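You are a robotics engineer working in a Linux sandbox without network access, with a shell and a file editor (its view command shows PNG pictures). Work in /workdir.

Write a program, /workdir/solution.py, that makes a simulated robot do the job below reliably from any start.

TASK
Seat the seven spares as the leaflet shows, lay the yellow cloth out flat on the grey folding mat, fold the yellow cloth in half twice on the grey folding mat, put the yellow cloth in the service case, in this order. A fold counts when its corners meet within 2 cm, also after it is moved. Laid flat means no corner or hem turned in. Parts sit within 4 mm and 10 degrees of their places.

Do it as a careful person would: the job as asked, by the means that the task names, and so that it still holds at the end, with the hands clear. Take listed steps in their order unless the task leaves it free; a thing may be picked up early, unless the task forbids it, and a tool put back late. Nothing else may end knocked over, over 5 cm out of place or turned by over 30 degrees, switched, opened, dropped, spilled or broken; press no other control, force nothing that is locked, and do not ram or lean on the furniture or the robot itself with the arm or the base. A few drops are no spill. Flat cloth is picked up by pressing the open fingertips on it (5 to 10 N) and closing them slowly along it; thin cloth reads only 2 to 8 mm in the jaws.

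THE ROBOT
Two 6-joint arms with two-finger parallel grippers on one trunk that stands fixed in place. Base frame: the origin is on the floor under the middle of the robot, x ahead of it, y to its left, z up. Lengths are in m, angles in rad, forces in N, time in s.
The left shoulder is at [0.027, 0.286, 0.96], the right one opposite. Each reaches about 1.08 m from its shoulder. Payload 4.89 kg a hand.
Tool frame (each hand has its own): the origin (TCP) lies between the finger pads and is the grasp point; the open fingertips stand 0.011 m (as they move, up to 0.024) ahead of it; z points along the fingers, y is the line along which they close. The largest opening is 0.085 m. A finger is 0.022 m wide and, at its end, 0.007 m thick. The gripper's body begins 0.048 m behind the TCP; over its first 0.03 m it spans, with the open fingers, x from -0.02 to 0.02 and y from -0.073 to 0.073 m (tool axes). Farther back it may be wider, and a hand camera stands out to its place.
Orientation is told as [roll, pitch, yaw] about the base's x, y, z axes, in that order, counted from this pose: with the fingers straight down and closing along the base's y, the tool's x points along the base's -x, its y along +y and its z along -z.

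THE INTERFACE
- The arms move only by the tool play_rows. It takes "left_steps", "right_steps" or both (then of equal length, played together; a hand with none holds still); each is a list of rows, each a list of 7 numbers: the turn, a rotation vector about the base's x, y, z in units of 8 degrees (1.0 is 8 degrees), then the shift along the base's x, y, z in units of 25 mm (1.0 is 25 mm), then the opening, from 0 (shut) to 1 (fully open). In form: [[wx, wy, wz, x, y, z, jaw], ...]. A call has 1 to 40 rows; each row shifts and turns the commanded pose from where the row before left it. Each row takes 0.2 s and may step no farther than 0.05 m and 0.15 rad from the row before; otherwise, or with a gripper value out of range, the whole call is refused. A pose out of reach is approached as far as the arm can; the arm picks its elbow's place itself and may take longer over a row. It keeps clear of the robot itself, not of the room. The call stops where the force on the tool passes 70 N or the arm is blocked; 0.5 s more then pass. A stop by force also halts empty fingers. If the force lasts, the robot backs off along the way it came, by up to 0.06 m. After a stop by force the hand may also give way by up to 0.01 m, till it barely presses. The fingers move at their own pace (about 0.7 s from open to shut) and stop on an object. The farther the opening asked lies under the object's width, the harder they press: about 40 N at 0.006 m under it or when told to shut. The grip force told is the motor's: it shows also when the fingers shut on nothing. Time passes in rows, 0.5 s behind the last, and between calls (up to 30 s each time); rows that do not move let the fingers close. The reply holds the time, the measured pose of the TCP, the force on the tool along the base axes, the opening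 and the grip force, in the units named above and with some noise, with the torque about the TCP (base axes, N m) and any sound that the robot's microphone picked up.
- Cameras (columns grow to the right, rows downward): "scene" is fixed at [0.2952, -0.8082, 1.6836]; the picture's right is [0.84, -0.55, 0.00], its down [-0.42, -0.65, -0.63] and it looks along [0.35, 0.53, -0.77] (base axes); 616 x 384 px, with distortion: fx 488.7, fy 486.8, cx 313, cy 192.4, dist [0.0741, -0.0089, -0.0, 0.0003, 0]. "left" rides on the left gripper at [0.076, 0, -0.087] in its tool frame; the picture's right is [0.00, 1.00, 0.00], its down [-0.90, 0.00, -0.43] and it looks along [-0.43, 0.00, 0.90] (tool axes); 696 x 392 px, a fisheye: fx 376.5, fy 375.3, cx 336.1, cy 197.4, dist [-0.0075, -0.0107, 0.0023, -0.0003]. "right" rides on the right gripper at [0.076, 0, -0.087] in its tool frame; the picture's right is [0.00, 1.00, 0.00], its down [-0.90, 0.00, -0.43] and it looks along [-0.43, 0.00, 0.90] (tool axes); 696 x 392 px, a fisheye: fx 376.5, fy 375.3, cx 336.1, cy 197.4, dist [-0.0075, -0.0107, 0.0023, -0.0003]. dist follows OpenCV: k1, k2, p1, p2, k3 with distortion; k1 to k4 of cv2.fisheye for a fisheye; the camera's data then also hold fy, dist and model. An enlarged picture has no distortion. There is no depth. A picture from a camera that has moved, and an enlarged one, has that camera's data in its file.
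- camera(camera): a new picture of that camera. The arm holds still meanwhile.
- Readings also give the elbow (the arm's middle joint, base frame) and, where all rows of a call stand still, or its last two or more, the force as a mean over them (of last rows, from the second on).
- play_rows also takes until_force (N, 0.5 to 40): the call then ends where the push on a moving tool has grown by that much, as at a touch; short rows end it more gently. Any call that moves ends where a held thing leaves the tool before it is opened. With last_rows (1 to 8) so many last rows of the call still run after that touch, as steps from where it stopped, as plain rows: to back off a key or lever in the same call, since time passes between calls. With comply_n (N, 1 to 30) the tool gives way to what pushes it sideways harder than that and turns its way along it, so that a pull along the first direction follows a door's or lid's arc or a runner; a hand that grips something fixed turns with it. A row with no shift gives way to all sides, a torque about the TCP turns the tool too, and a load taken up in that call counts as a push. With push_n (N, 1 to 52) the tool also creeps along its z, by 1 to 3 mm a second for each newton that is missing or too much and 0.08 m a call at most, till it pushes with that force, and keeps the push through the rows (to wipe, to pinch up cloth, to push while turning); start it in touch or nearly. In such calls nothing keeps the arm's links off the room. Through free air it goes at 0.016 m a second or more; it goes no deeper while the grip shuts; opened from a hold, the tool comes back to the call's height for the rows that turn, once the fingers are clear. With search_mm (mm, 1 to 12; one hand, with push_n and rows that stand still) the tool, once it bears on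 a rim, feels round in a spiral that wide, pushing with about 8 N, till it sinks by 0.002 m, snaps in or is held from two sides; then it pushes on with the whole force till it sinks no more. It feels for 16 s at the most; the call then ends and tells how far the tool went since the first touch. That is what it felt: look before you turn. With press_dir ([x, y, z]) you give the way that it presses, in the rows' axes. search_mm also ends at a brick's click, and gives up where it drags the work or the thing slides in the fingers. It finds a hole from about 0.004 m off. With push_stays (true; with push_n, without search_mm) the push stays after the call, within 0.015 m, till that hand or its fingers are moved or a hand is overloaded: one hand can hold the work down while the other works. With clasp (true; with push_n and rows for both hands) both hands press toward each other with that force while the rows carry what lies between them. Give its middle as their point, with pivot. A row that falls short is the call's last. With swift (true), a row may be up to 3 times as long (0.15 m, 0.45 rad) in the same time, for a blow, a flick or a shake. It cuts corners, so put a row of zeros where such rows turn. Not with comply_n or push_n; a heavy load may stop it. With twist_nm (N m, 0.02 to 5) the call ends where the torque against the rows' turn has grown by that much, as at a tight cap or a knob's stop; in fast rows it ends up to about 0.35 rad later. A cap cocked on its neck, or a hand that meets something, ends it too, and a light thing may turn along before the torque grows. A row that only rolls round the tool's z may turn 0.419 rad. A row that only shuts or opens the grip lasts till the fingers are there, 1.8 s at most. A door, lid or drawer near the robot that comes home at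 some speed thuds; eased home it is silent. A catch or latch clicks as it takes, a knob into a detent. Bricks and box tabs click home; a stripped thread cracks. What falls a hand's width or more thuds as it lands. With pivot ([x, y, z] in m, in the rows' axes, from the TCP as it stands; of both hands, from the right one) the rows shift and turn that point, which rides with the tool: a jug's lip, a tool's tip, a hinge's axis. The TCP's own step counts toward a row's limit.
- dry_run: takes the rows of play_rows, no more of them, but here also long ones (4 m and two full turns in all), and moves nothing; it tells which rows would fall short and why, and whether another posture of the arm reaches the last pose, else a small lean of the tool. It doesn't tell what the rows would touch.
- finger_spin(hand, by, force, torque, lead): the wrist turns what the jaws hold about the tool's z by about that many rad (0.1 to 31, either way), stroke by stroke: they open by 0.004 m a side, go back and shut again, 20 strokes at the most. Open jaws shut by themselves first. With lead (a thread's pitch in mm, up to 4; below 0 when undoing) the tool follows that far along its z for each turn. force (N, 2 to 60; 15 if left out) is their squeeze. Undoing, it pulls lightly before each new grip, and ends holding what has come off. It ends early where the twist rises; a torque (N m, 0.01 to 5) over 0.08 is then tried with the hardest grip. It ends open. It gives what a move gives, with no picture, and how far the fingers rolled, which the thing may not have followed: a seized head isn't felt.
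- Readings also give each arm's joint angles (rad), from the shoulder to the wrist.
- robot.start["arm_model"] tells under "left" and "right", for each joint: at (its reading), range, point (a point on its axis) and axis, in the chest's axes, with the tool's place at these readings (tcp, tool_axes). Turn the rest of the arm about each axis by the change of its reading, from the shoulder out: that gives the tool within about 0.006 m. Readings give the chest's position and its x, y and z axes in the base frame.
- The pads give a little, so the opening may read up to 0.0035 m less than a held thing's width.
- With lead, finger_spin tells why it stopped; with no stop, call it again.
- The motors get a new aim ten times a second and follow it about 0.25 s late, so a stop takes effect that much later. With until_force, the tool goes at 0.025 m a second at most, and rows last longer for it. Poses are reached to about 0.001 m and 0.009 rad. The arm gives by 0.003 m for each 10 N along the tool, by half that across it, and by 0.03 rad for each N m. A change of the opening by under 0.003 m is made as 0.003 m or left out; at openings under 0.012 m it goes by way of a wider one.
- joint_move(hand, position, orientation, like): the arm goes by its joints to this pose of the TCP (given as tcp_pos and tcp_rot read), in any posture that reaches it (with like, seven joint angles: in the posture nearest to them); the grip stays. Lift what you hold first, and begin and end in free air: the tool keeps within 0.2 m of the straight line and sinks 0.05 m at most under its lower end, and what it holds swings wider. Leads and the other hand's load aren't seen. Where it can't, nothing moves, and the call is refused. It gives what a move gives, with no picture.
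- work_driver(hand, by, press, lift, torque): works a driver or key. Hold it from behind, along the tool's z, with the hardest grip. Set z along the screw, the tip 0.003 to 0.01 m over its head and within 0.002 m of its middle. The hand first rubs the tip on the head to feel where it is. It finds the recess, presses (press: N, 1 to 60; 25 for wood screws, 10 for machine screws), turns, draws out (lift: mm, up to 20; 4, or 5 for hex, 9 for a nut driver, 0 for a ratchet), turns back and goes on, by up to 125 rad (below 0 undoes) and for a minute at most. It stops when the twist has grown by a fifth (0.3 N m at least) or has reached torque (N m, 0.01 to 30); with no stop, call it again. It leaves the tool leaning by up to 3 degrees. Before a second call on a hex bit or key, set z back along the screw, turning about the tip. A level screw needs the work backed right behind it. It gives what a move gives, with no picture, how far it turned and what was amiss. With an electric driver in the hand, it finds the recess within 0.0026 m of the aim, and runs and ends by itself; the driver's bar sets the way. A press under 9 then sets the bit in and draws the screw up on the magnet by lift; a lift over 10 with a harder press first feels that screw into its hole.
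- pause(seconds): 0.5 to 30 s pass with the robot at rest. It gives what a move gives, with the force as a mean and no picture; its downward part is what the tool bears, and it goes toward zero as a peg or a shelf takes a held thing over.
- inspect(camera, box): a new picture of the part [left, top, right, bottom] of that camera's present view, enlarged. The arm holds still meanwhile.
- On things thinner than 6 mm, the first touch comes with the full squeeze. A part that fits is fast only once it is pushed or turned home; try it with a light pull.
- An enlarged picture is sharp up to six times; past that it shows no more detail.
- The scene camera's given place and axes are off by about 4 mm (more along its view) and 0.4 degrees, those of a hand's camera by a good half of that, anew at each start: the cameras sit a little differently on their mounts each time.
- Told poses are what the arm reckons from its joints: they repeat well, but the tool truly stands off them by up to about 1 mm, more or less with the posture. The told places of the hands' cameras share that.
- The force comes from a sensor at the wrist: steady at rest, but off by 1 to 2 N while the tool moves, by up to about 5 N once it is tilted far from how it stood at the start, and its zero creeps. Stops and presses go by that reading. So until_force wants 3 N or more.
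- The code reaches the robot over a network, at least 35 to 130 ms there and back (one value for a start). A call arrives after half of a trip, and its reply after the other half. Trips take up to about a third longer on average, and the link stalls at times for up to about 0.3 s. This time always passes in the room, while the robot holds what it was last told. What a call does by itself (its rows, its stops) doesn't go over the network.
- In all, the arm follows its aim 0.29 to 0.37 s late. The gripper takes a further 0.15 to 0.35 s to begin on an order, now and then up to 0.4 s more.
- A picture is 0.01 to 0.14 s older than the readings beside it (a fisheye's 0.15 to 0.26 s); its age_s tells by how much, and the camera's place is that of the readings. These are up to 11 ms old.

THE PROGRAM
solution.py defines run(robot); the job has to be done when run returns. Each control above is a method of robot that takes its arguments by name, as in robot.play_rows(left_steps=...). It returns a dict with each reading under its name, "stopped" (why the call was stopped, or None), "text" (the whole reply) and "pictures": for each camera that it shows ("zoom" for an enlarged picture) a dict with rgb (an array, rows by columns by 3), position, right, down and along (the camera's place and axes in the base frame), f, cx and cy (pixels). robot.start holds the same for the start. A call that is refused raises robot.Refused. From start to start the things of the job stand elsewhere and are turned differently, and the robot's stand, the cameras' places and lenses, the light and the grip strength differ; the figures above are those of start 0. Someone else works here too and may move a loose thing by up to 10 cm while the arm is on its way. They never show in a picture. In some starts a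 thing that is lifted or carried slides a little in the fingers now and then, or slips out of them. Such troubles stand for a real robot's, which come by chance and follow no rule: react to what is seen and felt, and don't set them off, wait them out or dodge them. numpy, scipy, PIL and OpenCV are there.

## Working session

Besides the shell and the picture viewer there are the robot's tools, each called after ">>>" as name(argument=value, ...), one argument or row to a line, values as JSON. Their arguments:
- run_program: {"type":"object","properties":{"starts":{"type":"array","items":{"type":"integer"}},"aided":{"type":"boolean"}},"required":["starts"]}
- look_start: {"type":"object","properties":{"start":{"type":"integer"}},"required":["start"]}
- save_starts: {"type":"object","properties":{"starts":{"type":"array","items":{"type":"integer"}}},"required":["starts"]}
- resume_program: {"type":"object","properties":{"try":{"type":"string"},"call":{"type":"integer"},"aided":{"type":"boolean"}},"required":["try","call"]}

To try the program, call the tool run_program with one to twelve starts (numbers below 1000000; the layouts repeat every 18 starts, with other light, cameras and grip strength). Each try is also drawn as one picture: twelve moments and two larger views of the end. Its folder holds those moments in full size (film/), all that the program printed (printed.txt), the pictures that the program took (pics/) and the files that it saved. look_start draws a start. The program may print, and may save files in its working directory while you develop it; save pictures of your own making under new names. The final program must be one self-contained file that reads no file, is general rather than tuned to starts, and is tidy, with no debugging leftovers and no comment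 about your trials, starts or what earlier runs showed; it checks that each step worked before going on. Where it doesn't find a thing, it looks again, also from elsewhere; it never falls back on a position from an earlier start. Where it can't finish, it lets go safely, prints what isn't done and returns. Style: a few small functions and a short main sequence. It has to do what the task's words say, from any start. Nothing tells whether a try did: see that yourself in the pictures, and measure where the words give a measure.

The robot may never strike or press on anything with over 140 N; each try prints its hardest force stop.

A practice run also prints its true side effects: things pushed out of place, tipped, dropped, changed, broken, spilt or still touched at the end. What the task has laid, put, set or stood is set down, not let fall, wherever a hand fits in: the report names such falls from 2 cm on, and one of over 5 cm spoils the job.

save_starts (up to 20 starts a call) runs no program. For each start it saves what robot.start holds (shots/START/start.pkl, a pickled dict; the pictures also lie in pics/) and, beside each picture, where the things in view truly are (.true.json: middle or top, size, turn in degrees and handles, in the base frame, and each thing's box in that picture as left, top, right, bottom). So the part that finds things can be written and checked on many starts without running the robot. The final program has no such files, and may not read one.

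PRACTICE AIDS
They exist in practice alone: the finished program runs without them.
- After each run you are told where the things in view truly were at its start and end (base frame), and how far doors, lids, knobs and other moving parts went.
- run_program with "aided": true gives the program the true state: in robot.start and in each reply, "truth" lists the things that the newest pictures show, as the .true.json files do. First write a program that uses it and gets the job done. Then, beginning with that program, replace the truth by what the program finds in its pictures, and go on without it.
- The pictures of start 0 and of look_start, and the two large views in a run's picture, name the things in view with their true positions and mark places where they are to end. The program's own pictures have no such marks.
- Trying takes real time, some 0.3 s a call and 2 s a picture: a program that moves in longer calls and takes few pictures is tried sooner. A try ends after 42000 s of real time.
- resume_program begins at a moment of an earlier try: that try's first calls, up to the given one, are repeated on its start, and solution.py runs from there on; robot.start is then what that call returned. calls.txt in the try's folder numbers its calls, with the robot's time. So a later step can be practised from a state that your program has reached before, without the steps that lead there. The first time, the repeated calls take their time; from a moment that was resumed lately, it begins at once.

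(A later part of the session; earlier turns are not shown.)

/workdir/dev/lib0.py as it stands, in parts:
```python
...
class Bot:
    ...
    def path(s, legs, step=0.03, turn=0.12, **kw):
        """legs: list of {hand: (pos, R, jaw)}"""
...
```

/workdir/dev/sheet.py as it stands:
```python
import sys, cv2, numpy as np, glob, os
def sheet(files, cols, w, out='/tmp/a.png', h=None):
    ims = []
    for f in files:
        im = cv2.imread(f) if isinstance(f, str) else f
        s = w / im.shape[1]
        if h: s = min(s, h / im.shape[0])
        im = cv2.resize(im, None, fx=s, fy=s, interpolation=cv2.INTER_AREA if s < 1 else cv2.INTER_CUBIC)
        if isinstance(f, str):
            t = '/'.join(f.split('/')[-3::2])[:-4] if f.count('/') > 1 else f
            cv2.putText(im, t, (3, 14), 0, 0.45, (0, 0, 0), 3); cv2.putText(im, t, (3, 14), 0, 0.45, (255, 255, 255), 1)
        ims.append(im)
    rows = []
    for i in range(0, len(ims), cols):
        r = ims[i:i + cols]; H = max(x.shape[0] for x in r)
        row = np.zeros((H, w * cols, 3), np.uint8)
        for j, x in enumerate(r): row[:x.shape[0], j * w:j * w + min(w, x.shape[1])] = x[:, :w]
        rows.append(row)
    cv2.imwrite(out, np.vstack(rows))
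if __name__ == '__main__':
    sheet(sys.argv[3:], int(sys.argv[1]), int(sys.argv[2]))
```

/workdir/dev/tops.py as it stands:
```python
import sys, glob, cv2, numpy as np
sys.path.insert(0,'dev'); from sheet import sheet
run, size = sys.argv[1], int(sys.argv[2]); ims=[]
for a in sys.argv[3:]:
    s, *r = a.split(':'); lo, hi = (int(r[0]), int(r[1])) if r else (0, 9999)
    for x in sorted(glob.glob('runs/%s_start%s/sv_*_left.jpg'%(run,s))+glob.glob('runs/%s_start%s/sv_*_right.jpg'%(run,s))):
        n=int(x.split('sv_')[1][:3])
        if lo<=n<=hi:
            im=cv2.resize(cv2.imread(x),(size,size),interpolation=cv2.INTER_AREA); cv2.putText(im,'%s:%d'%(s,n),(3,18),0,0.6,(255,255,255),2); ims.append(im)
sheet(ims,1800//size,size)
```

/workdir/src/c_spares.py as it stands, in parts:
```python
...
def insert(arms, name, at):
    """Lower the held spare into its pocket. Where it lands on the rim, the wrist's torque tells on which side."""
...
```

```bash
cd /workdir; for d in $(ls -d runs/070_*); do echo $d; grep -h "VARIANT\|^FLAT\|^FOLD\|^STOW\|GAPS\|SHAPE\|behind\|SHORT\|STOPPED\|not done\|Error" $d/log.txt | cut -c1-150; done
```

```text
runs/070_start0
VARIANT namespace(bite=0.045, thick=0.0078)
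  SHORT 123 right [ 0.6641 -0.196   0.7677 93.7222  0.     -1.4629  0.04  ] [ 0.6627 -0.1963  0.7853] [93.6786 -0.9167 -0.5157] ["left joints allow a 
  SHORT 129 right [ 0.6597 -0.1916  0.7677 93.7222  0.     -1.4629  0.04  ] [ 0.6581 -0.1912  0.7838] [93.3921 -1.0313 -0.1146] ["right joints allow a
  SHORT 135 right [ 0.6604 -0.1893  0.7677 93.7222  0.     -1.4629  0.04  ] [ 0.6583 -0.19    0.7835] [93.5067 -0.8021  0.0573] ["right joints allow a
FLAT 192 381
   GAPS [268, 269, 264, 270, 381, 376] 2d [268, 269, 264, 270, 381, 376] z [ 5. 16. 13.  7.] 0.98
   SHAPE [-138.8  131.7 -142.4  129. ] fill 0.950
FOLD1 None 203 415
   GAPS [53, 13, 210, 266, 263, 214] 2d [53, 4, 210, 266, 263, 213] z [ 2.  0.  0. 12.] 0.48
not done the cloth could not be folded and stowed
runs/070_start1
VARIANT namespace(bite=0.04, thick=0.0075)
FLAT 508 1134
   GAPS [268, 273, 262, 263, 380, 374] 2d [268, 273, 261, 263, 380, 373] z [13. 17.  4.  8.] 0.97
   SHAPE [-140.7  138.5 -137.5  133.6] fill 0.983
FOLD1 None 519 1167
   GAPS [270, 271, 17, 20, 275, 268] 2d [270, 271, 12, 9, 274, 267] z [18. 19.  6.  0.] 0.51
not done the cloth could not be folded and stowed
runs/070_start12
VARIANT namespace(bite=0.045, thick=0.0078)
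FLAT 125 228
   GAPS [267, 264, 261, 269, 385, 364] 2d [266, 264, 260, 269, 385, 364] z [ 0. 16.  0. 14.] 0.99
   SHAPE [-140.7  136.8 -138.9  137.2] fill 0.980
FOLD1 None 136 263
   GAPS [22, 13, 259, 273, 271, 262] 2d [14, 3, 259, 273, 271, 261] z [ 1. 18. 13.  0.] 0.5
not done the cloth could not be folded and stowed
runs/070_start13
VARIANT namespace(bite=0.04, thick=0.0075)
FLAT 188 390
   GAPS [262, 270, 271, 267, 383, 373] 2d [262, 270, 271, 267, 383, 373] z [ 0. 13.  7. 15.] 0.98
   SHAPE [-132.8  136.5 -143.1  135.8] fill 0.989
FOLD1 None 199 429
   GAPS [14, 27, 268, 256, 273, 252] 2d [8, 17, 268, 256, 273, 251] z [ 6. 18. 21.  0.] 0.5
not done the cloth could not be folded and stowed
runs/070_start14
VARIANT namespace(bite=0.05, thick=0.008)
  SHORT 138 right [ 0.6522  0.0068  0.7677 96.1298  0.     -1.4629  0.04  ] [0.6508 0.0071 0.7843] [96.3142 -0.8021 -0.0573] ["left joints allow a tur
  SHORT 144 right [ 0.6526  0.0089  0.7677 96.1298  0.     -1.4629  0.04  ] [0.6504 0.0081 0.7841] [96.085  -0.974  -0.1719] ["right joints allow a tu
  SHORT 150 right [ 0.6507  0.0154  0.7677 96.1298  0.     -1.4629  0.04  ] [0.6481 0.015  0.7834] [96.4288 -0.5157  0.1719] ["right joints allow a tu
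  STOPPED 505 stopped in row 3 (left hand): the held thing left the tool; the commanded pose is now the measured one
  SHORT 505 left [  0.7991   0.2837   0.8083 -50.9932   0.2292   0.1146   0.0713] [0.7992 0.285  0.7981] [-50.9932   0.2292   0.1146] ["left joints al
  STOPPED 594 stopped in row 3 (right hand): the held thing left the tool; the commanded pose is now the measured one
  SHORT 747 right [  0.6556   0.0236   0.7677 105.2788   0.      -1.4629   0.04  ] [0.6547 0.0231 0.7842] [105.4242  -0.4011  -0.1719] ["left joints a
  SHORT 753 right [  0.6559   0.025    0.7677 105.2788   0.      -1.4629   0.04  ] [0.6552 0.025  0.7846] [105.1951  -0.6875  -0.1146] ["right joints 
  SHORT 759 right [  0.6562   0.0258   0.7677 105.2788   0.      -1.4629   0.04  ] [0.6556 0.0251 0.7842] [105.1951  -0.2865   0.1146] ["right joints 
not done the cloth could not be laid flat
runs/070_start17
VARIANT namespace(bite=0.05, thick=0.008)
FLAT 163 320
   GAPS [269, 266, 270, 269, 375, 383] 2d [268, 265, 270, 269, 375, 383] z [14.  0. 11.  0.] 0.99
   SHAPE [-135.8  138.5 -138.3  136.1] fill 1.005
FOLD1 None 177 362
   GAPS [32, 11, 268, 269, 269, 269] 2d [26, 3, 268, 269, 268, 269] z [26.  8.  0. 11.] 0.51
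not done the cloth could not be folded and stowed
runs/070_start2
VARIANT namespace(bite=0.045, thick=0.0078)
  STOPPED 141 stopped in row 2 (right hand): the held thing left the tool; the commanded pose is now the measured one
FLAT 163 334
   GAPS [270, 273, 275, 274, 387, 386] 2d [270, 273, 275, 274, 387, 385] z [ 0. 10.  5.  0.] 0.99
   SHAPE [-137.7  136.9 -137.8  136.3] fill 0.997
FOLD1 None 174 367
   GAPS [10, 16, 272, 268, 273, 267] 2d [3, 14, 272, 268, 273, 267] z [ 4. 14. 16.  9.] 0.51
not done the cloth could not be folded and stowed
runs/070_start3
VARIANT namespace(bite=0.04, thick=0.0075)
FLAT 162 324
   GAPS [267, 271, 273, 270, 385, 379] 2d [267, 271, 273, 270, 385, 379] z [0. 4. 7. 8.] 0.99
   SHAPE [-138.8  140.7 -137.8  134.2] fill 0.994
FOLD1 None 173 366
   GAPS [271, 272, 9, 12, 276, 267] 2d [271, 272, 6, 4, 276, 267] z [ 0.  6. 13. 11.] 0.52
not done the cloth could not be folded and stowed
runs/070_start4
VARIANT namespace(bite=0.04, thick=0.0075)
FLAT 111 209
   GAPS [268, 273, 275, 272, 388, 381] 2d [268, 273, 275, 272, 388, 381] z [ 0. 11.  0.  1.] 1.0
  STOPPED 114 stopped in row 8 (right hand): the held thing left the tool; the commanded pose is now the measured one
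   SHAPE [-137.   135.5 -134.5  136.3] fill 1.004
FOLD1 None 126 256
   GAPS [27, 4, 273, 271, 275, 270] 2d [25, 4, 273, 271, 275, 270] z [ 0. 10.  4.  3.] 0.5
not done the cloth could not be folded and stowed
runs/070_start5
VARIANT namespace(bite=0.04, thick=0.0075)
FLAT 113 202
   GAPS [273, 266, 272, 265, 387, 375] 2d [273, 266, 272, 265, 387, 375] z [0. 5. 6. 0.] 0.97
   SHAPE [-138.   134.9 -140.1  137.8] fill 0.986
FOLD1 None 124 237
   GAPS [7, 14, 270, 261, 271, 260] 2d [2, 13, 270, 261, 271, 260] z [ 0.  7. 14.  8.] 0.53
not done the cloth could not be folded and stowed
runs/070_start8
VARIANT namespace(bite=0.045, thick=0.0078)
FLAT 158 327
   GAPS [272, 269, 275, 262, 386, 376] 2d [272, 269, 275, 262, 386, 376] z [10.  0.  0.  3.] 1.0
   SHAPE [-141.   148.4 -137.1  133. ] fill 0.994
FOLD1 None 169 368
   GAPS [26, 27, 267, 260, 282, 244] 2d [17, 27, 267, 258, 280, 244] z [33. 13.  3.  6.] 0.5
not done the cloth could not be folded and stowed
runs/070_start9
VARIANT namespace(bite=0.045, thick=0.0078)
FLAT 121 240
   GAPS [260, 270, 262, 272, 381, 370] 2d [259, 270, 261, 272, 381, 370] z [ 6. 23.  4. 10.] 0.97
   SHAPE [-136.9  136.6 -138.3  136.1] fill 0.994
FOLD1 None 132 279
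   GAPS [8, 12, 270, 270, 268, 272] 2d [3, 4, 270, 270, 268, 272] z [ 8.  0.  0. 11.] 0.52
not done the cloth could not be folded and stowed
```

```bash
cd /workdir; python3 - <<'E'
import sys, glob, cv2, numpy as np
sys.path.insert(0,'dev'); from sheet import sheet
ims=[]
for s in (0,1,12,13,17,2,3,4,5,8,9):
    for x in sorted(glob.glob('runs/070_start%d/sv_*.jpg'%s))[-2:]:
        im=cv2.resize(cv2.imread(x),(320,320),interpolation=cv2.INTER_AREA); cv2.putText(im,'%s:%s'%(s,x.split('sv_')[1][:3]),(3,18),0,0.6,(255,255,255),2); ims.append(im)
sheet(ims,6,320)
E
grep -h "flaws\|iron\|^FLAT" runs/070_start{1,9,12,13,17}/log.txt | grep -v ironed | cut -c1-200 | tail -60
```

```text
   iron left Tip(at=array([0.9125, 0.2793]), out=array([0.7173, 0.6968]), flaw=np.float64(0.03582790103600148), index=0) -46 0.0
   flaws [([0.639, 0.276], 135, 24), ([0.912, 0.225], 1, 17), ([0.915, 0.054], 1, 15)] sides [0.2779 0.2731 0.2723 0.2732] diag [0.386 0.39 ]
   iron right Tip(at=array([0.9154, 0.0541]), out=array([0.9998, 0.0191]), flaw=np.float64(0.015270473381777188), index=0) 46 1.9
   iron left Tip(at=array([0.9121, 0.2246]), out=array([0.9998, 0.0191]), flaw=np.float64(0.01681830735669704), index=0) -89 0.5
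   iron left Tip(at=array([0.6388, 0.2759]), out=array([-0.7059,  0.7083]), flaw=np.float64(0.02401218321141539), index=0) -135 0.0
   flaws [([0.639, 0.276], 135, 24)] sides [0.2765 0.2723 0.2769 0.2739] diag [0.389 0.389]
   flaws [([0.924, 0.278], 43, 20), ([0.914, 0.069], -3, 13)] sides [0.276  0.2724 0.275  0.2712] diag [0.389 0.385]
   iron right Tip(at=array([0.9144, 0.0686]), out=array([ 0.9988, -0.0485]), flaw=np.float64(0.012559136831468913), index=0) 57 2.2
   iron left Tip(at=array([0.9244, 0.278 ]), out=array([0.7362, 0.6768]), flaw=np.float64(0.02041811357421102), index=0) -47 0.0
   flaws [([0.91, 0.052], 1, 18), ([0.909, 0.274], 44, 23), ([0.909, 0.174], 1, 15)] sides [0.2713 0.2679 0.2672 0.2762] diag [0.38  0.386]
   iron right Tip(at=array([0.91  , 0.0515]), out=array([0.9999, 0.0107]), flaw=np.float64(0.018438768897169902), index=0) 61 1.6
   iron left Tip(at=array([0.9087, 0.1739]), out=array([0.9999, 0.0107]), flaw=np.float64(0.014725140882244123), index=0) -89 0.5
   iron left Tip(at=array([0.9093, 0.2741]), out=array([0.7137, 0.7005]), flaw=np.float64(0.02332586825711659), index=0) -46 0.0
   flaws [([0.923, 0.278], 44, 36), ([0.917, 0.057], -2, 17)] sides [0.2739 0.2668 0.2765 0.2738] diag [0.388 0.383]
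   iron right Tip(at=array([0.9171, 0.0568]), out=array([ 0.9996, -0.0279]), flaw=np.float64(0.017442969619368028), index=0) 43 2.1
   iron left Tip(at=array([0.9232, 0.2778]), out=array([0.7247, 0.689 ]), flaw=np.float64(0.0359826830687238), index=0) -46 0.0
   flaws [([0.913, 0.063], 2, 19), ([0.911, 0.123], 2, 16), ([0.908, 0.187], 2, 16)] sides [0.2697 0.2679 0.2654 0.2765] diag [0.38  0.384]
   iron right Tip(at=array([0.9132, 0.0632]), out=array([0.9992, 0.0404]), flaw=np.float64(0.01910022601044551), index=0) 47 2.1
   iron left Tip(at=array([0.9108, 0.1225]), out=array([0.9992, 0.0404]), flaw=np.float64(0.016103528957291606), index=0) -88 0.4
   iron left Tip(at=array([0.9082, 0.1867]), out=array([0.9992, 0.0404]), flaw=np.float64(0.015910675930195503), index=0) -88 0.0
   flaws [([0.925, 0.28], 43, 33), ([0.914, 0.062], -3, 18)] sides [0.2728 0.2691 0.2759 0.2738] diag [0.391 0.381]
   iron right Tip(at=array([0.9137, 0.0623]), out=array([ 0.9985, -0.0541]), flaw=np.float64(0.017861594886108726), index=0) 57 2.0
   iron left Tip(at=array([0.9249, 0.2795]), out=array([0.7368, 0.6762]), flaw=np.float64(0.033321710606636454), index=0) -47 0.0
   flaws [] sides [0.2784 0.2692 0.272  0.2738] diag [0.388 0.385]
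FLAT 508 1134
   flaws [([0.789, 0.269], 45, 19), ([0.785, 0.031], -1, 13)] sides [0.1363 0.2775 0.1395 0.2726] diag [0.308 0.307]
   flaws [([0.846, -0.093], -39, 55)] sides [0.2783 0.2745 0.2761 0.2703] diag [0.393 0.385]
   iron right Tip(at=array([ 0.8464, -0.0933]), out=array([ 0.7823, -0.6229]), flaw=np.float64(0.05481161125567351), index=0) 36 0.5
   flaws [([0.844, -0.098], -40, 49)] sides [0.2759 0.2779 0.2778 0.2693] diag [0.393 0.386]
   flaws [([0.534, -0.094], -135, 55), ([0.813, -0.092], -45, 20)] sides [0.2793 0.2729 0.2773 0.2769] diag [0.391 0.392]
   iron right Tip(at=array([ 0.5336, -0.0943]), out=array([-0.7048, -0.7094]), flaw=np.float64(0.05520958000787899), index=0) -45 0.0
   iron right Tip(at=array([ 0.8128, -0.0924]), out=array([ 0.712 , -0.7022]), flaw=np.float64(0.020059644401155076), index=0) 45 0.5
   flaws [] sides [0.2707 0.2741 0.277  0.2756] diag [0.387 0.389]
FLAT 121 240
   flaws [] sides [0.1401 0.2756 0.1387 0.2751] diag [0.307 0.31 ]
   flaws [([0.598, 0.17], 136, 42), ([0.874, -0.1], -45, 41), ([0.875, 0.173], 45, 22)] sides [0.2739 0.2729 0.2776 0.2725] diag [0.389 0.386]
   iron right Tip(at=array([ 0.8745, -0.1   ]), out=array([ 0.7093, -0.7049]), flaw=np.float64(0.04064822656435025), index=0) 30 0.5
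   iron left Tip(at=array([0.8753, 0.1729]), out=array([0.7045, 0.7097]), flaw=np.float64(0.021785633271957636), index=0) -45 0.0
   iron left Tip(at=array([0.5978, 0.1699]), out=array([-0.7145,  0.6996]), flaw=np.float64(0.04214139574144334), index=0) -134 0.5
   flaws [] sides [0.2741 0.2712 0.2773 0.2738] diag [0.39  0.386]
FLAT 125 228
   flaws [] sides [0.1363 0.2758 0.1381 0.2762] diag [0.308 0.309]
   flaws [([0.866, 0.065], -46, 27), ([0.873, 0.335], 44, 21)] sides [0.2745 0.2701 0.2781 0.2709] diag [0.387 0.387]
   iron right Tip(at=array([0.8658, 0.0646]), out=array([ 0.6903, -0.7235]), flaw=np.float64(0.027293828597907414), index=0) 44 0.0
   iron left Tip(at=array([0.8728, 0.3347]), out=array([0.7246, 0.6892]), flaw=np.float64(0.021025811613661825), index=0) -46 0.0
   flaws [([0.864, 0.059], -41, 30)] sides [0.2703 0.2712 0.2815 0.2742] diag [0.393 0.382]
   iron right Tip(at=array([0.8638, 0.0588]), out=array([ 0.7544, -0.6564]), flaw=np.float64(0.03038697124080814), index=0) 34 0.5
   flaws [([0.865, 0.057], -41, 28)] sides [0.2702 0.2714 0.2783 0.2761] diag [0.389 0.386]
   flaws [([0.862, 0.053], -46, 34), ([0.867, 0.324], 44, 22), ([0.591, 0.057], -135, 20)] sides [0.2703 0.2709 0.2763 0.2756] diag [0.384 0.389]
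   iron right Tip(at=array([0.5912, 0.0567]), out=array([-0.7109, -0.7033]), flaw=np.float64(0.01963674818898564), index=0) -45 0.0
   iron right Tip(at=array([0.8618, 0.0532]), out=array([ 0.6955, -0.7185]), flaw=np.float64(0.03428519055469109), index=0) 44 0.5
   iron left Tip(at=array([0.8671, 0.3244]), out=array([0.7243, 0.6894]), flaw=np.float64(0.02207205320078691), index=0) -46 0.0
   flaws [] sides [0.2766 0.2728 0.274  0.2742] diag [0.389 0.387]
FLAT 188 390
   flaws [([0.741, 0.037], -44, 22)] sides [0.1442 0.2755 0.1339 0.2748] diag [0.31  0.307]
   flaws [([0.652, 0.276], 41, 22)] sides [0.2762 0.2761 0.2781 0.2743] diag [0.395 0.387]
   iron left Tip(at=array([0.6516, 0.2756]), out=array([0.7545, 0.6563]), flaw=np.float64(0.02205379719889734), index=0) -49 0.0
   flaws [] sides [0.2761 0.2765 0.2781 0.2742] diag [0.394 0.387]
FLAT 163 320
   flaws [] sides [0.1412 0.2775 0.1387 0.2751] diag [0.309 0.31 ]
```

View /tmp/a.png

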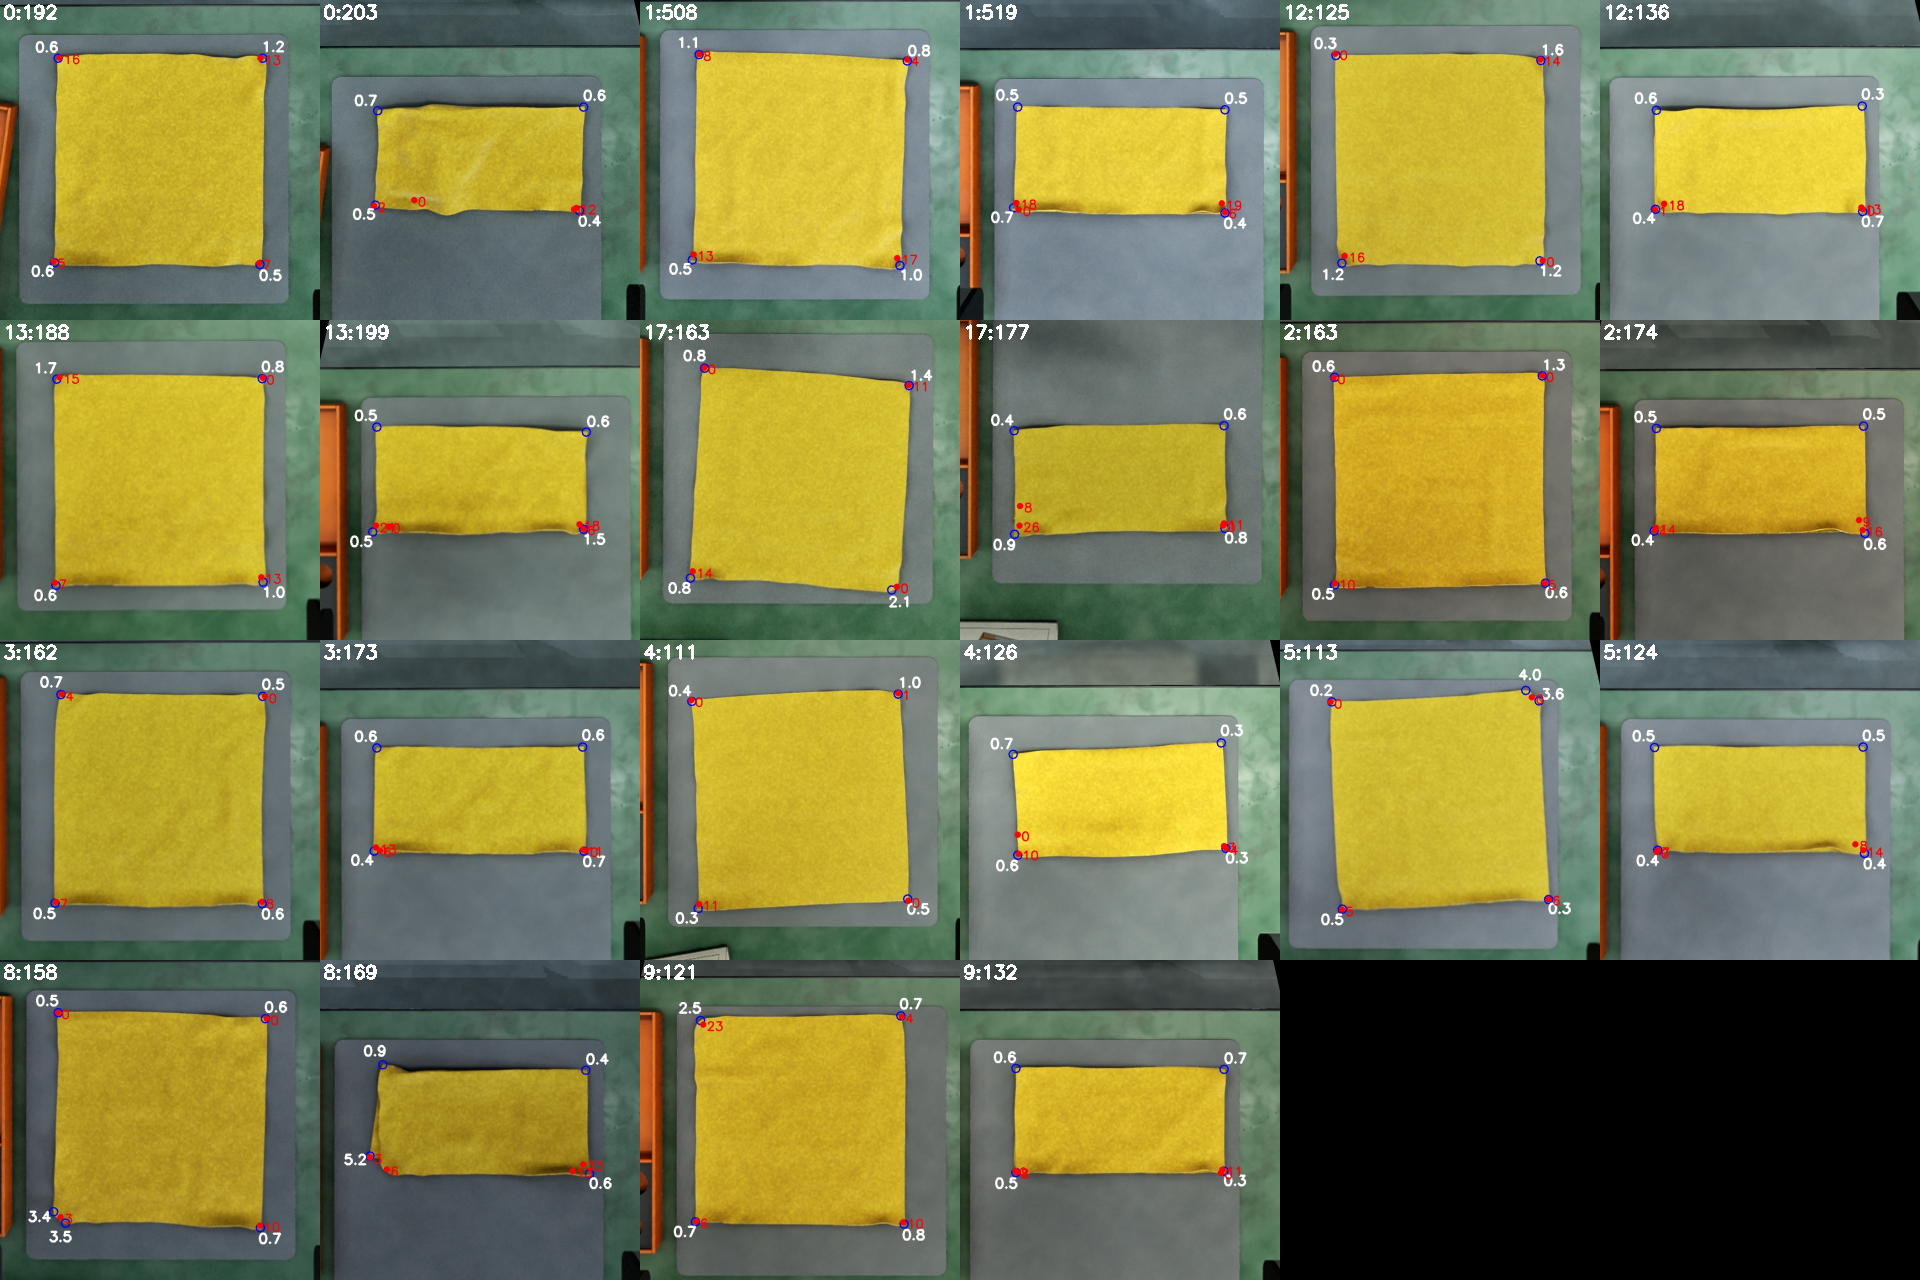

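```bash
cd /workdir; python3 dev/tops.py 070 200 14 1; grep -v "edge\|shut\|pinch\|ironed\|cloth \|SHORT" runs/070_start14/log.txt | cut -c1-170 | sed -n 8,70p
```

```text
VARIANT namespace(bite=0.05, thick=0.008)
   corner (np.float64(0.34579920607011905), 0, {'left': (Tip(at=array([0.59  , 0.3361]), out=array([-0.971 , -0.2392]), flaw=np.float64(0.307121784840756), index=np.int64
 71  114s( 245) trailed  left  p=[0.6581 0.472  0.7768] a=[ 0.  0. -0.] w=0.0023 F=[-0.5 -0.5  1. ] g=26
   corner (np.float64(-11.498375298998926), 4, {'left': (Tip(at=array([0.6441, 0.2139]), out=array([-0.2385, -0.9711]), flaw=np.float64(1.4260465317248214), index=np.int6
 90  148s( 353) trailed  left  p=[0.6593 0.4737 0.7755] a=[-0.  0. -0.] w=0.0036 F=[-0.2 -0.3  1.8] g=26
   corner (np.float64(-11.769384639873127), 0, {'left': (Tip(at=array([0.559 , 0.2498]), out=array([-0.5221, -0.8529]), flaw=np.float64(0.49671115641968666), index=np.int
112  186s( 454) trailed  left  p=[0.6587 0.4727 0.7757] a=[-0.  0. -0.] w=0.0023 F=[-0.8 -0.1 -0.1] g=26
   neighbour Tip(at=array([0.7706, 0.2505]), out=array([ 0.7586, -0.6515]), flaw=np.float64(0.7107557738813207), index=np.int64(320)) 49.342446180950304 0.0
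123  205s( 554) taut     left  p=[0.5702 0.2985 1.0803] a=[-90.  -0.   0.] w=0.0023 F=[-0.7 -0.2 -1. ] g=26
123  205s( 554) taut     right p=[0.5701 0.087  1.0798] a=[90. -0. -0.] w=0.0032 F=[-0.5 -0.3 -0.4] g=9
   span 0.206
126  212s( 599) laid     left  p=[0.7792 0.2962 0.7803] a=[-45.  -0.   0.] w=0.0023 F=[-0.9 -0.4 -0.4] g=26
126  212s( 599) laid     right p=[0.7793 0.0892 0.7801] a=[45. -0.  0.] w=0.0032 F=[-1.3  0.2  1.5] g=8
   pair 1.6 [0.5418 0.2554] [0.6354 0.0031] {'left': (np.float64(-117.19138969672014), np.float64(0.0)), 'right': (np.float64(96.12982975479815), np.float64(2.0))}
154  272s( 784) taut     left  p=[0.5704 0.343  1.08  ] a=[-90.  -0.   0.] w=0.0020 F=[-0.3 -0.3 -0.9] g=25
154  272s( 784) taut     right p=[0.5699 0.0429 1.0796] a=[90. -0.  0.] w=0.0000 F=[0.  0.4 0. ] g=21
   span 0.295
155  276s( 804) laid     left  p=[0.8007 0.3395 0.7799] a=[-45.   0.  -0.] w=0.0020 F=[-0.8  0.1 -0.2] g=26
155  276s( 804) laid     right p=[0.8004 0.0452 0.7798] a=[45. -0.  0.] w=0.0000 F=[0.2 0.  0. ] g=21
   corner (np.float64(0.8723889366495065), 2, {'left': (Tip(at=array([0.6118, 0.2753]), out=array([-0.0555, -0.9985]), flaw=np.float64(0.8723889366495065), index=np.int64
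172  308s( 868) trailed  left  p=[0.6589 0.4725 0.776 ] a=[-0.  0. -0.] w=0.0029 F=[-0.7 -0.5 -0.6] g=26
   neighbour Tip(at=array([0.6366, 0.2331]), out=array([-0.7119, -0.7023]), flaw=1.5, index=0) 134.6093284613831 0.0
183  336s( 972) taut     left  p=[0.5696 0.3195 1.0797] a=[-90.   0.   0.] w=0.0023 F=[-0.2 -2.  -0.2] g=26
183  336s( 972) taut     right p=[0.5705 0.0676 1.0804] a=[90. -0.  0.] w=0.0023 F=[-0.3  2.3 -1. ] g=26
   span 0.247
186  343s( 999) laid     left  p=[0.7997 0.3158 0.7804] a=[-45.  -0.   0.] w=0.0029 F=[-0.9 -2.5  0.1] g=26
186  343s( 999) laid     right p=[0.8005 0.0692 0.7798] a=[45.  0.  0.] w=0.0023 F=[-1.3  2.3 -0.1] g=26
   corner (np.float64(0.8081030446416464), 3, {'left': (Tip(at=array([0.8359, 0.29  ]), out=array([0.2689, 0.9632]), flaw=np.float64(0.8081030446416464), index=np.int64(5
200  378s(1075) trailed  left  p=[0.6585 0.4728 0.7761] a=[ 0. -0.  0.] w=0.0032 F=[-0.5 -0.7  0.1] g=26
   neighbour Tip(at=array([0.6234, 0.2355]), out=array([-0.7389, -0.6738]), flaw=1.5, index=0) 132.36155860755616 0.0
211  405s(1190) taut     left  p=[0.5695 0.309  1.0799] a=[-90.   0.  -0.] w=0.0029 F=[ 0.2 -2.5 -0.4] g=26
211  405s(1190) taut     right p=[0.5706 0.0761 1.0794] a=[90.  0.  0.] w=0.0023 F=[-0.1  2.6 -0.9] g=25
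   span 0.228
214  412s(1219) laid     left  p=[0.7903 0.3072 0.7806] a=[-45.  -0.  -0.] w=0.0029 F=[ 0.  -0.9 -0.4] g=26
214  412s(1219) laid     right p=[0.7894 0.0786 0.7806] a=[45.  0.  0.] w=0.0023 F=[-0.9  1.  -0.5] g=26
   corner (np.float64(0.9266069114263077), 2, {'left': (Tip(at=array([0.8338, 0.0936]), out=array([0.959 , 0.2834]), flaw=np.float64(0.9266069114263067), index=np.int64(1
228  444s(1302) trailed  left  p=[0.6585 0.4739 0.7756] a=[0. 0. 0.] w=0.0032 F=[-0.3 -0.2 -0.2] g=26
   corner (np.float64(-8.94447327427217), 1, {'left': (Tip(at=array([0.5909, 0.2967]), out=array([-0.3461, -0.9382]), flaw=np.float64(0.5401628353005069), index=np.int64(
250  483s(1417) trailed  left  p=[0.6586 0.4726 0.7758] a=[ 0. -0.  0.] w=0.0029 F=[-0.4 -0.1 -0.2] g=26
   corner (np.float64(-10.942318206066599), 1, {'left': (Tip(at=array([0.6667, 0.182 ]), out=array([ 0.1854, -0.9827]), flaw=np.float64(3.5911253512109687), index=np.int6
269  524s(1502) trailed  left  p=[0.6589 0.4726 0.7757] a=[0. 0. 0.] w=0.0023 F=[-0.1  0.2 -0.4] g=26
   corner (np.float64(-12.479880902277483), 3, {'left': (Tip(at=array([0.7944, 0.2225]), out=array([ 0.794 , -0.6079]), flaw=np.float64(1.741148341566579), index=np.int64
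288  565s(1601) trailed  left  p=[0.659  0.4728 0.7758] a=[-0. -0.  0.] w=0.0036 F=[-0.4 -0.2  0.1] g=26
   corner (np.float64(-7.761813404882399), 2, {'left': (Tip(at=array([0.6167, 0.2839]), out=array([-0.835 , -0.5503]), flaw=np.float64(1.9174003066103724), index=np.int64
307  602s(1674) trailed  left  p=[0.6577 0.4724 0.7756] a=[ 0.  0. -0.] w=0.0023 F=[-0.1 -0.2  0. ] g=26
   corner (np.float64(-12.434757919323609), 4, {'left': (Tip(at=array([0.7035, 0.2167]), out=array([ 0.3995, -0.9168]), flaw=np.float64(0.5551294402967304), index=np.int6
326  644s(1760) trailed  left  p=[0.6583 0.4735 0.7757] a=[ 0. -0. -0.] w=0.0023 F=[ 0.1 -0.2 -0.5] g=9
   neighbour Tip(at=array([0.7694, 0.2616]), out=array([ 0.9771, -0.213 ]), flaw=1.5, index=0) 62.70131853880201 0.9000000000000005
337  669s(1841) taut     left  p=[0.5699 0.3089 1.0795] a=[-90.   0.   0.] w=0.0023 F=[ 0.  -2.5 -1. ] g=9
337  669s(1841) taut     right p=[0.5701 0.0766 1.0805] a=[90. -0. -0.] w=0.0032 F=[-0.4  1.8 -0.6] g=26
   span 0.227
340  676s(1870) laid     left  p=[0.79   0.3064 0.78  ] a=[-45.   0.   0.] w=0.0023 F=[-0.4 -2.9 -1.1] g=9
340  676s(1870) laid     right p=[0.7899 0.0793 0.7796] a=[45. -0. -0.] w=0.0032 F=[-0.5  3.  -0.3] g=26
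   hem [0.5544 0.2782] [0.5459 0.0924] {'left': (np.float64(-92.61752334645587), np.float64(0.0)), 'right': (np.float64(87.38247665354413), np.float64(9.473903143468002e-
   span 0.185
359  719s(1989) laid     left  p=[0.7958 0.2852 0.8353] a=[-90.   0.   0.] w=0.0848 F=[-0.3 -0.1 -0.3] g=0
359  719s(1989) laid     right p=[0.7958 0.1004 0.8366] a=[90.  0.  0.] w=0.0851 F=[-0.8  0.1 -0.5] g=0
   flaws [([0.536, 0.066], -135, 26), ([0.809, 0.064], -46, 22), ([0.813, 0.323], 43, 18)] sides [0.2713 0.2587 0.2789 0.2672] diag [0.377 0.384]
   iron right Tip(at=array([0.5364, 0.0661]), out=array([-0.7069, -0.7073]), flaw=np.float64(0.025964394931348438), index=0) -45 0.0
   iron right Tip(at=array([0.8085, 0.0636]), out=array([ 0.6973, -0.7168]), flaw=np.float64(0.022435365007721336), index=0) 44 0.5
   iron left Tip(at=array([0.8132, 0.3225]), out=array([0.7274, 0.6862]), flaw=np.float64(0.018423404677828787), index=0) -47 0.0
   hem [0.5368 0.2919] [0.5331 0.1059] {'left': (np.float64(-91.11991141189031), np.float64(0.0)), 'right': (np.float64(88.88008858810963), np.float64(1.8947806286936005e
   span 0.185
```

View /tmp/a.png

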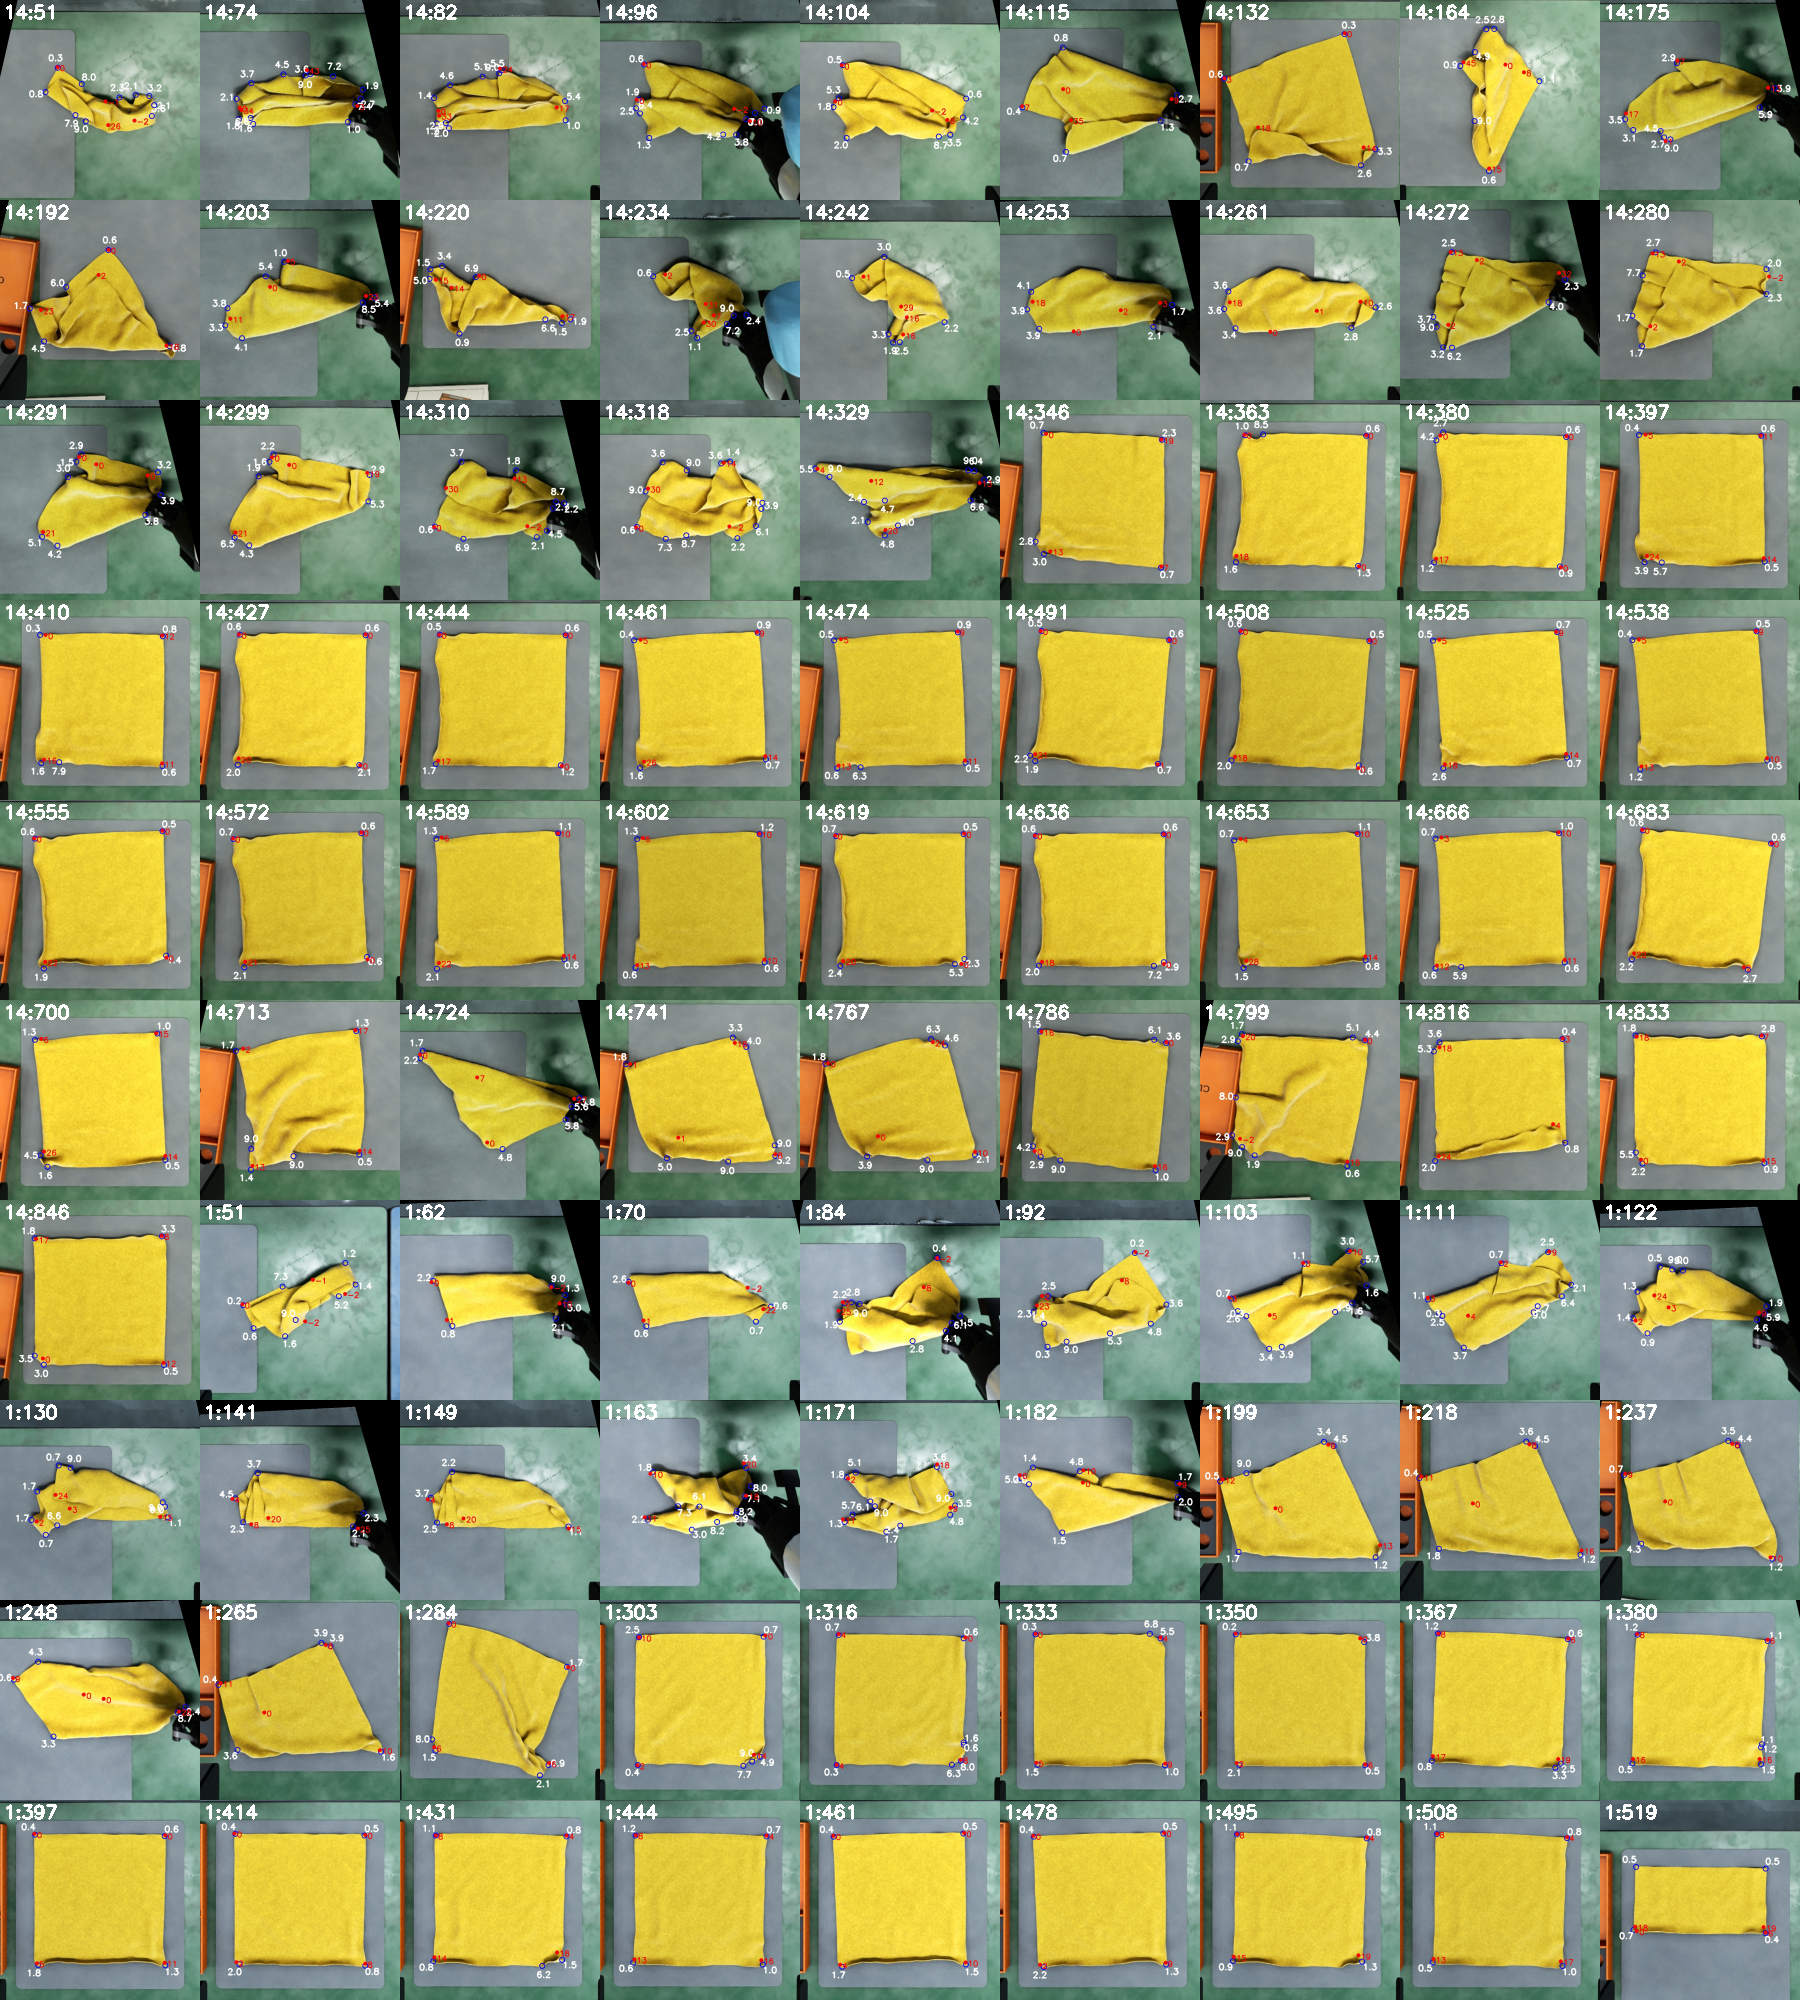

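```bash
cd /workdir; cat src/m_z5.py; grep -l "roof" runs/*/log.txt | tail -3; for f in $(grep -l "roof" runs/*/log.txt | tail -2); do grep -v edge $f | cut -c1-200 | tail -30; done
```

```text
def run(robot):
    arms, scene = resumed(robot, STATE)
    cloth = find_cloth(arms, scene, scene.mat)
    for k in range(6):
        robot.pause(seconds=30); log(k, truth_cloth(arms))
    tip = corner_tips(cloth)[1]; hand = 'right'
    stand_by(arms, 'left', scene)
    yaw = heading(tip.out)
    def edge(d, z, lean=35):
        # lowest edge of the shut fingertips d outside the corner, hand leaning outward
        frame = axes(yaw, -lean, 0)
        p = np.r_[tip.at + d * tip.out, MAT_TOP + z] - frame[:, 2] * tip_ahead(0) + 0.011 * frame[:, 0]
        return dict(p=p, yaw=yaw, tilt=(-lean, 0), w=0)
    log(edge(0, 0), reaches(hand, edge(0, 0)['p'], yaw, -35))
    for push in 0.008, 0.016, 0.024:
        hover(arms, {hand: edge(-0.01, 0)})
        snap(arms, hand, np.r_[tip.at - 0.01 * tip.out, 0.75], 0.04, 'a%d' % (push * 1000))
        arms.go(hand, edge(-0.014, 0.018), edge(-0.002, 0.008), edge(0.004, 0.002), step=0.004)
        arms.move(each([hand], 3), push_n=3); arms.say('down', hand)
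        snap(arms, hand, np.r_[tip.at - 0.01 * tip.out, 0.75], 0.04, 'b%d' % (push * 1000))
        arms.move(each([hand], 8, by=[*-(push + 0.004) * tip.out, 0]), each([hand], 2), push_n=3); arms.say('pushed', hand)
        snap(arms, hand, np.r_[tip.at - 0.01 * tip.out, 0.75], 0.04, 'c%d' % (push * 1000))
        arms.move(each([hand], 4, by=[*0.03 * tip.out, 0.004]), each([hand], 3, by=[0, 0, 0.04]))
        snap(arms, hand, np.r_[tip.at - 0.01 * tip.out, 0.75], 0.04, 'd%d' % (push * 1000))
```

```bash
cd /workdir; for d in $(ls -d runs/04[5-9]_*); do if ls $d/sv_*_c8.jpg >/dev/null 2>&1; then echo $d; grep -v edge $d/log.txt | cut -c1-160 | grep "snap\|pushed"; python3 dev/sheet.py 6 300 $(ls $d/sv_*_[abcd][0-9]*.jpg); fi; done
```

```text
runs/046_start5
   snap 15 a8 0.99 [[0.542, -0.054, 0.747], [0.809, -0.035, 0.76], [0.808, 0.227, 0.743], [0.541, 0.216, 0.743]]
   snap 19 b8 1.0 [[0.542, -0.054, 0.747], [0.816, -0.041, 0.743], [0.808, 0.227, 0.743], [0.541, 0.216, 0.743]]
 20  436s( 175) pushed   right p=[ 0.8103 -0.0412  0.7682] a=[-43. -35.   0.] w=0.0000 F=[2.7 0.2 2.1] g=33
   snap 22 c8 0.99 [[0.542, -0.054, 0.747], [0.806, -0.033, 0.743], [0.808, 0.227, 0.743], [0.541, 0.216, 0.743]]
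   snap 25 d8 0.99 [[0.542, -0.054, 0.747], [0.809, -0.037, 0.749], [0.808, 0.227, 0.743], [0.541, 0.216, 0.743]]
   snap 28 a16 0.99 [[0.542, -0.054, 0.747], [0.809, -0.037, 0.749], [0.808, 0.227, 0.743], [0.541, 0.216, 0.743]]
   snap 32 b16 0.99 [[0.542, -0.054, 0.747], [0.809, -0.036, 0.748], [0.808, 0.227, 0.743], [0.541, 0.216, 0.743]]
 33  451s( 215) pushed   right p=[ 0.8044 -0.035   0.7681] a=[-43. -35.   0.] w=0.0000 F=[ 0.4  0.4 -0.3] g=33
   snap 35 c16 0.99 [[0.542, -0.054, 0.747], [0.799, -0.026, 0.744], [0.808, 0.227, 0.743], [0.541, 0.216, 0.743]]
   snap 38 d16 0.99 [[0.542, -0.054, 0.747], [0.805, -0.033, 0.749], [0.808, 0.227, 0.743], [0.541, 0.216, 0.743]]
   snap 41 a24 0.99 [[0.542, -0.054, 0.747], [0.805, -0.033, 0.749], [0.808, 0.227, 0.743], [0.541, 0.216, 0.743]]
   snap 45 b24 0.99 [[0.542, -0.054, 0.747], [0.805, -0.033, 0.749], [0.808, 0.227, 0.743], [0.541, 0.216, 0.743]]
 46  466s( 250) pushed   right p=[ 0.7985 -0.0295  0.7682] a=[-43. -35.   0.] w=0.0000 F=[0.6 0.9 0.2] g=33
   snap 48 c24 0.98 [[0.542, -0.054, 0.747], [0.787, -0.016, 0.75], [0.808, 0.227, 0.743], [0.541, 0.216, 0.743]]
   snap 51 d24 0.99 [[0.542, -0.054, 0.747], [0.792, -0.02, 0.758], [0.808, 0.227, 0.743], [0.541, 0.216, 0.743]]
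```

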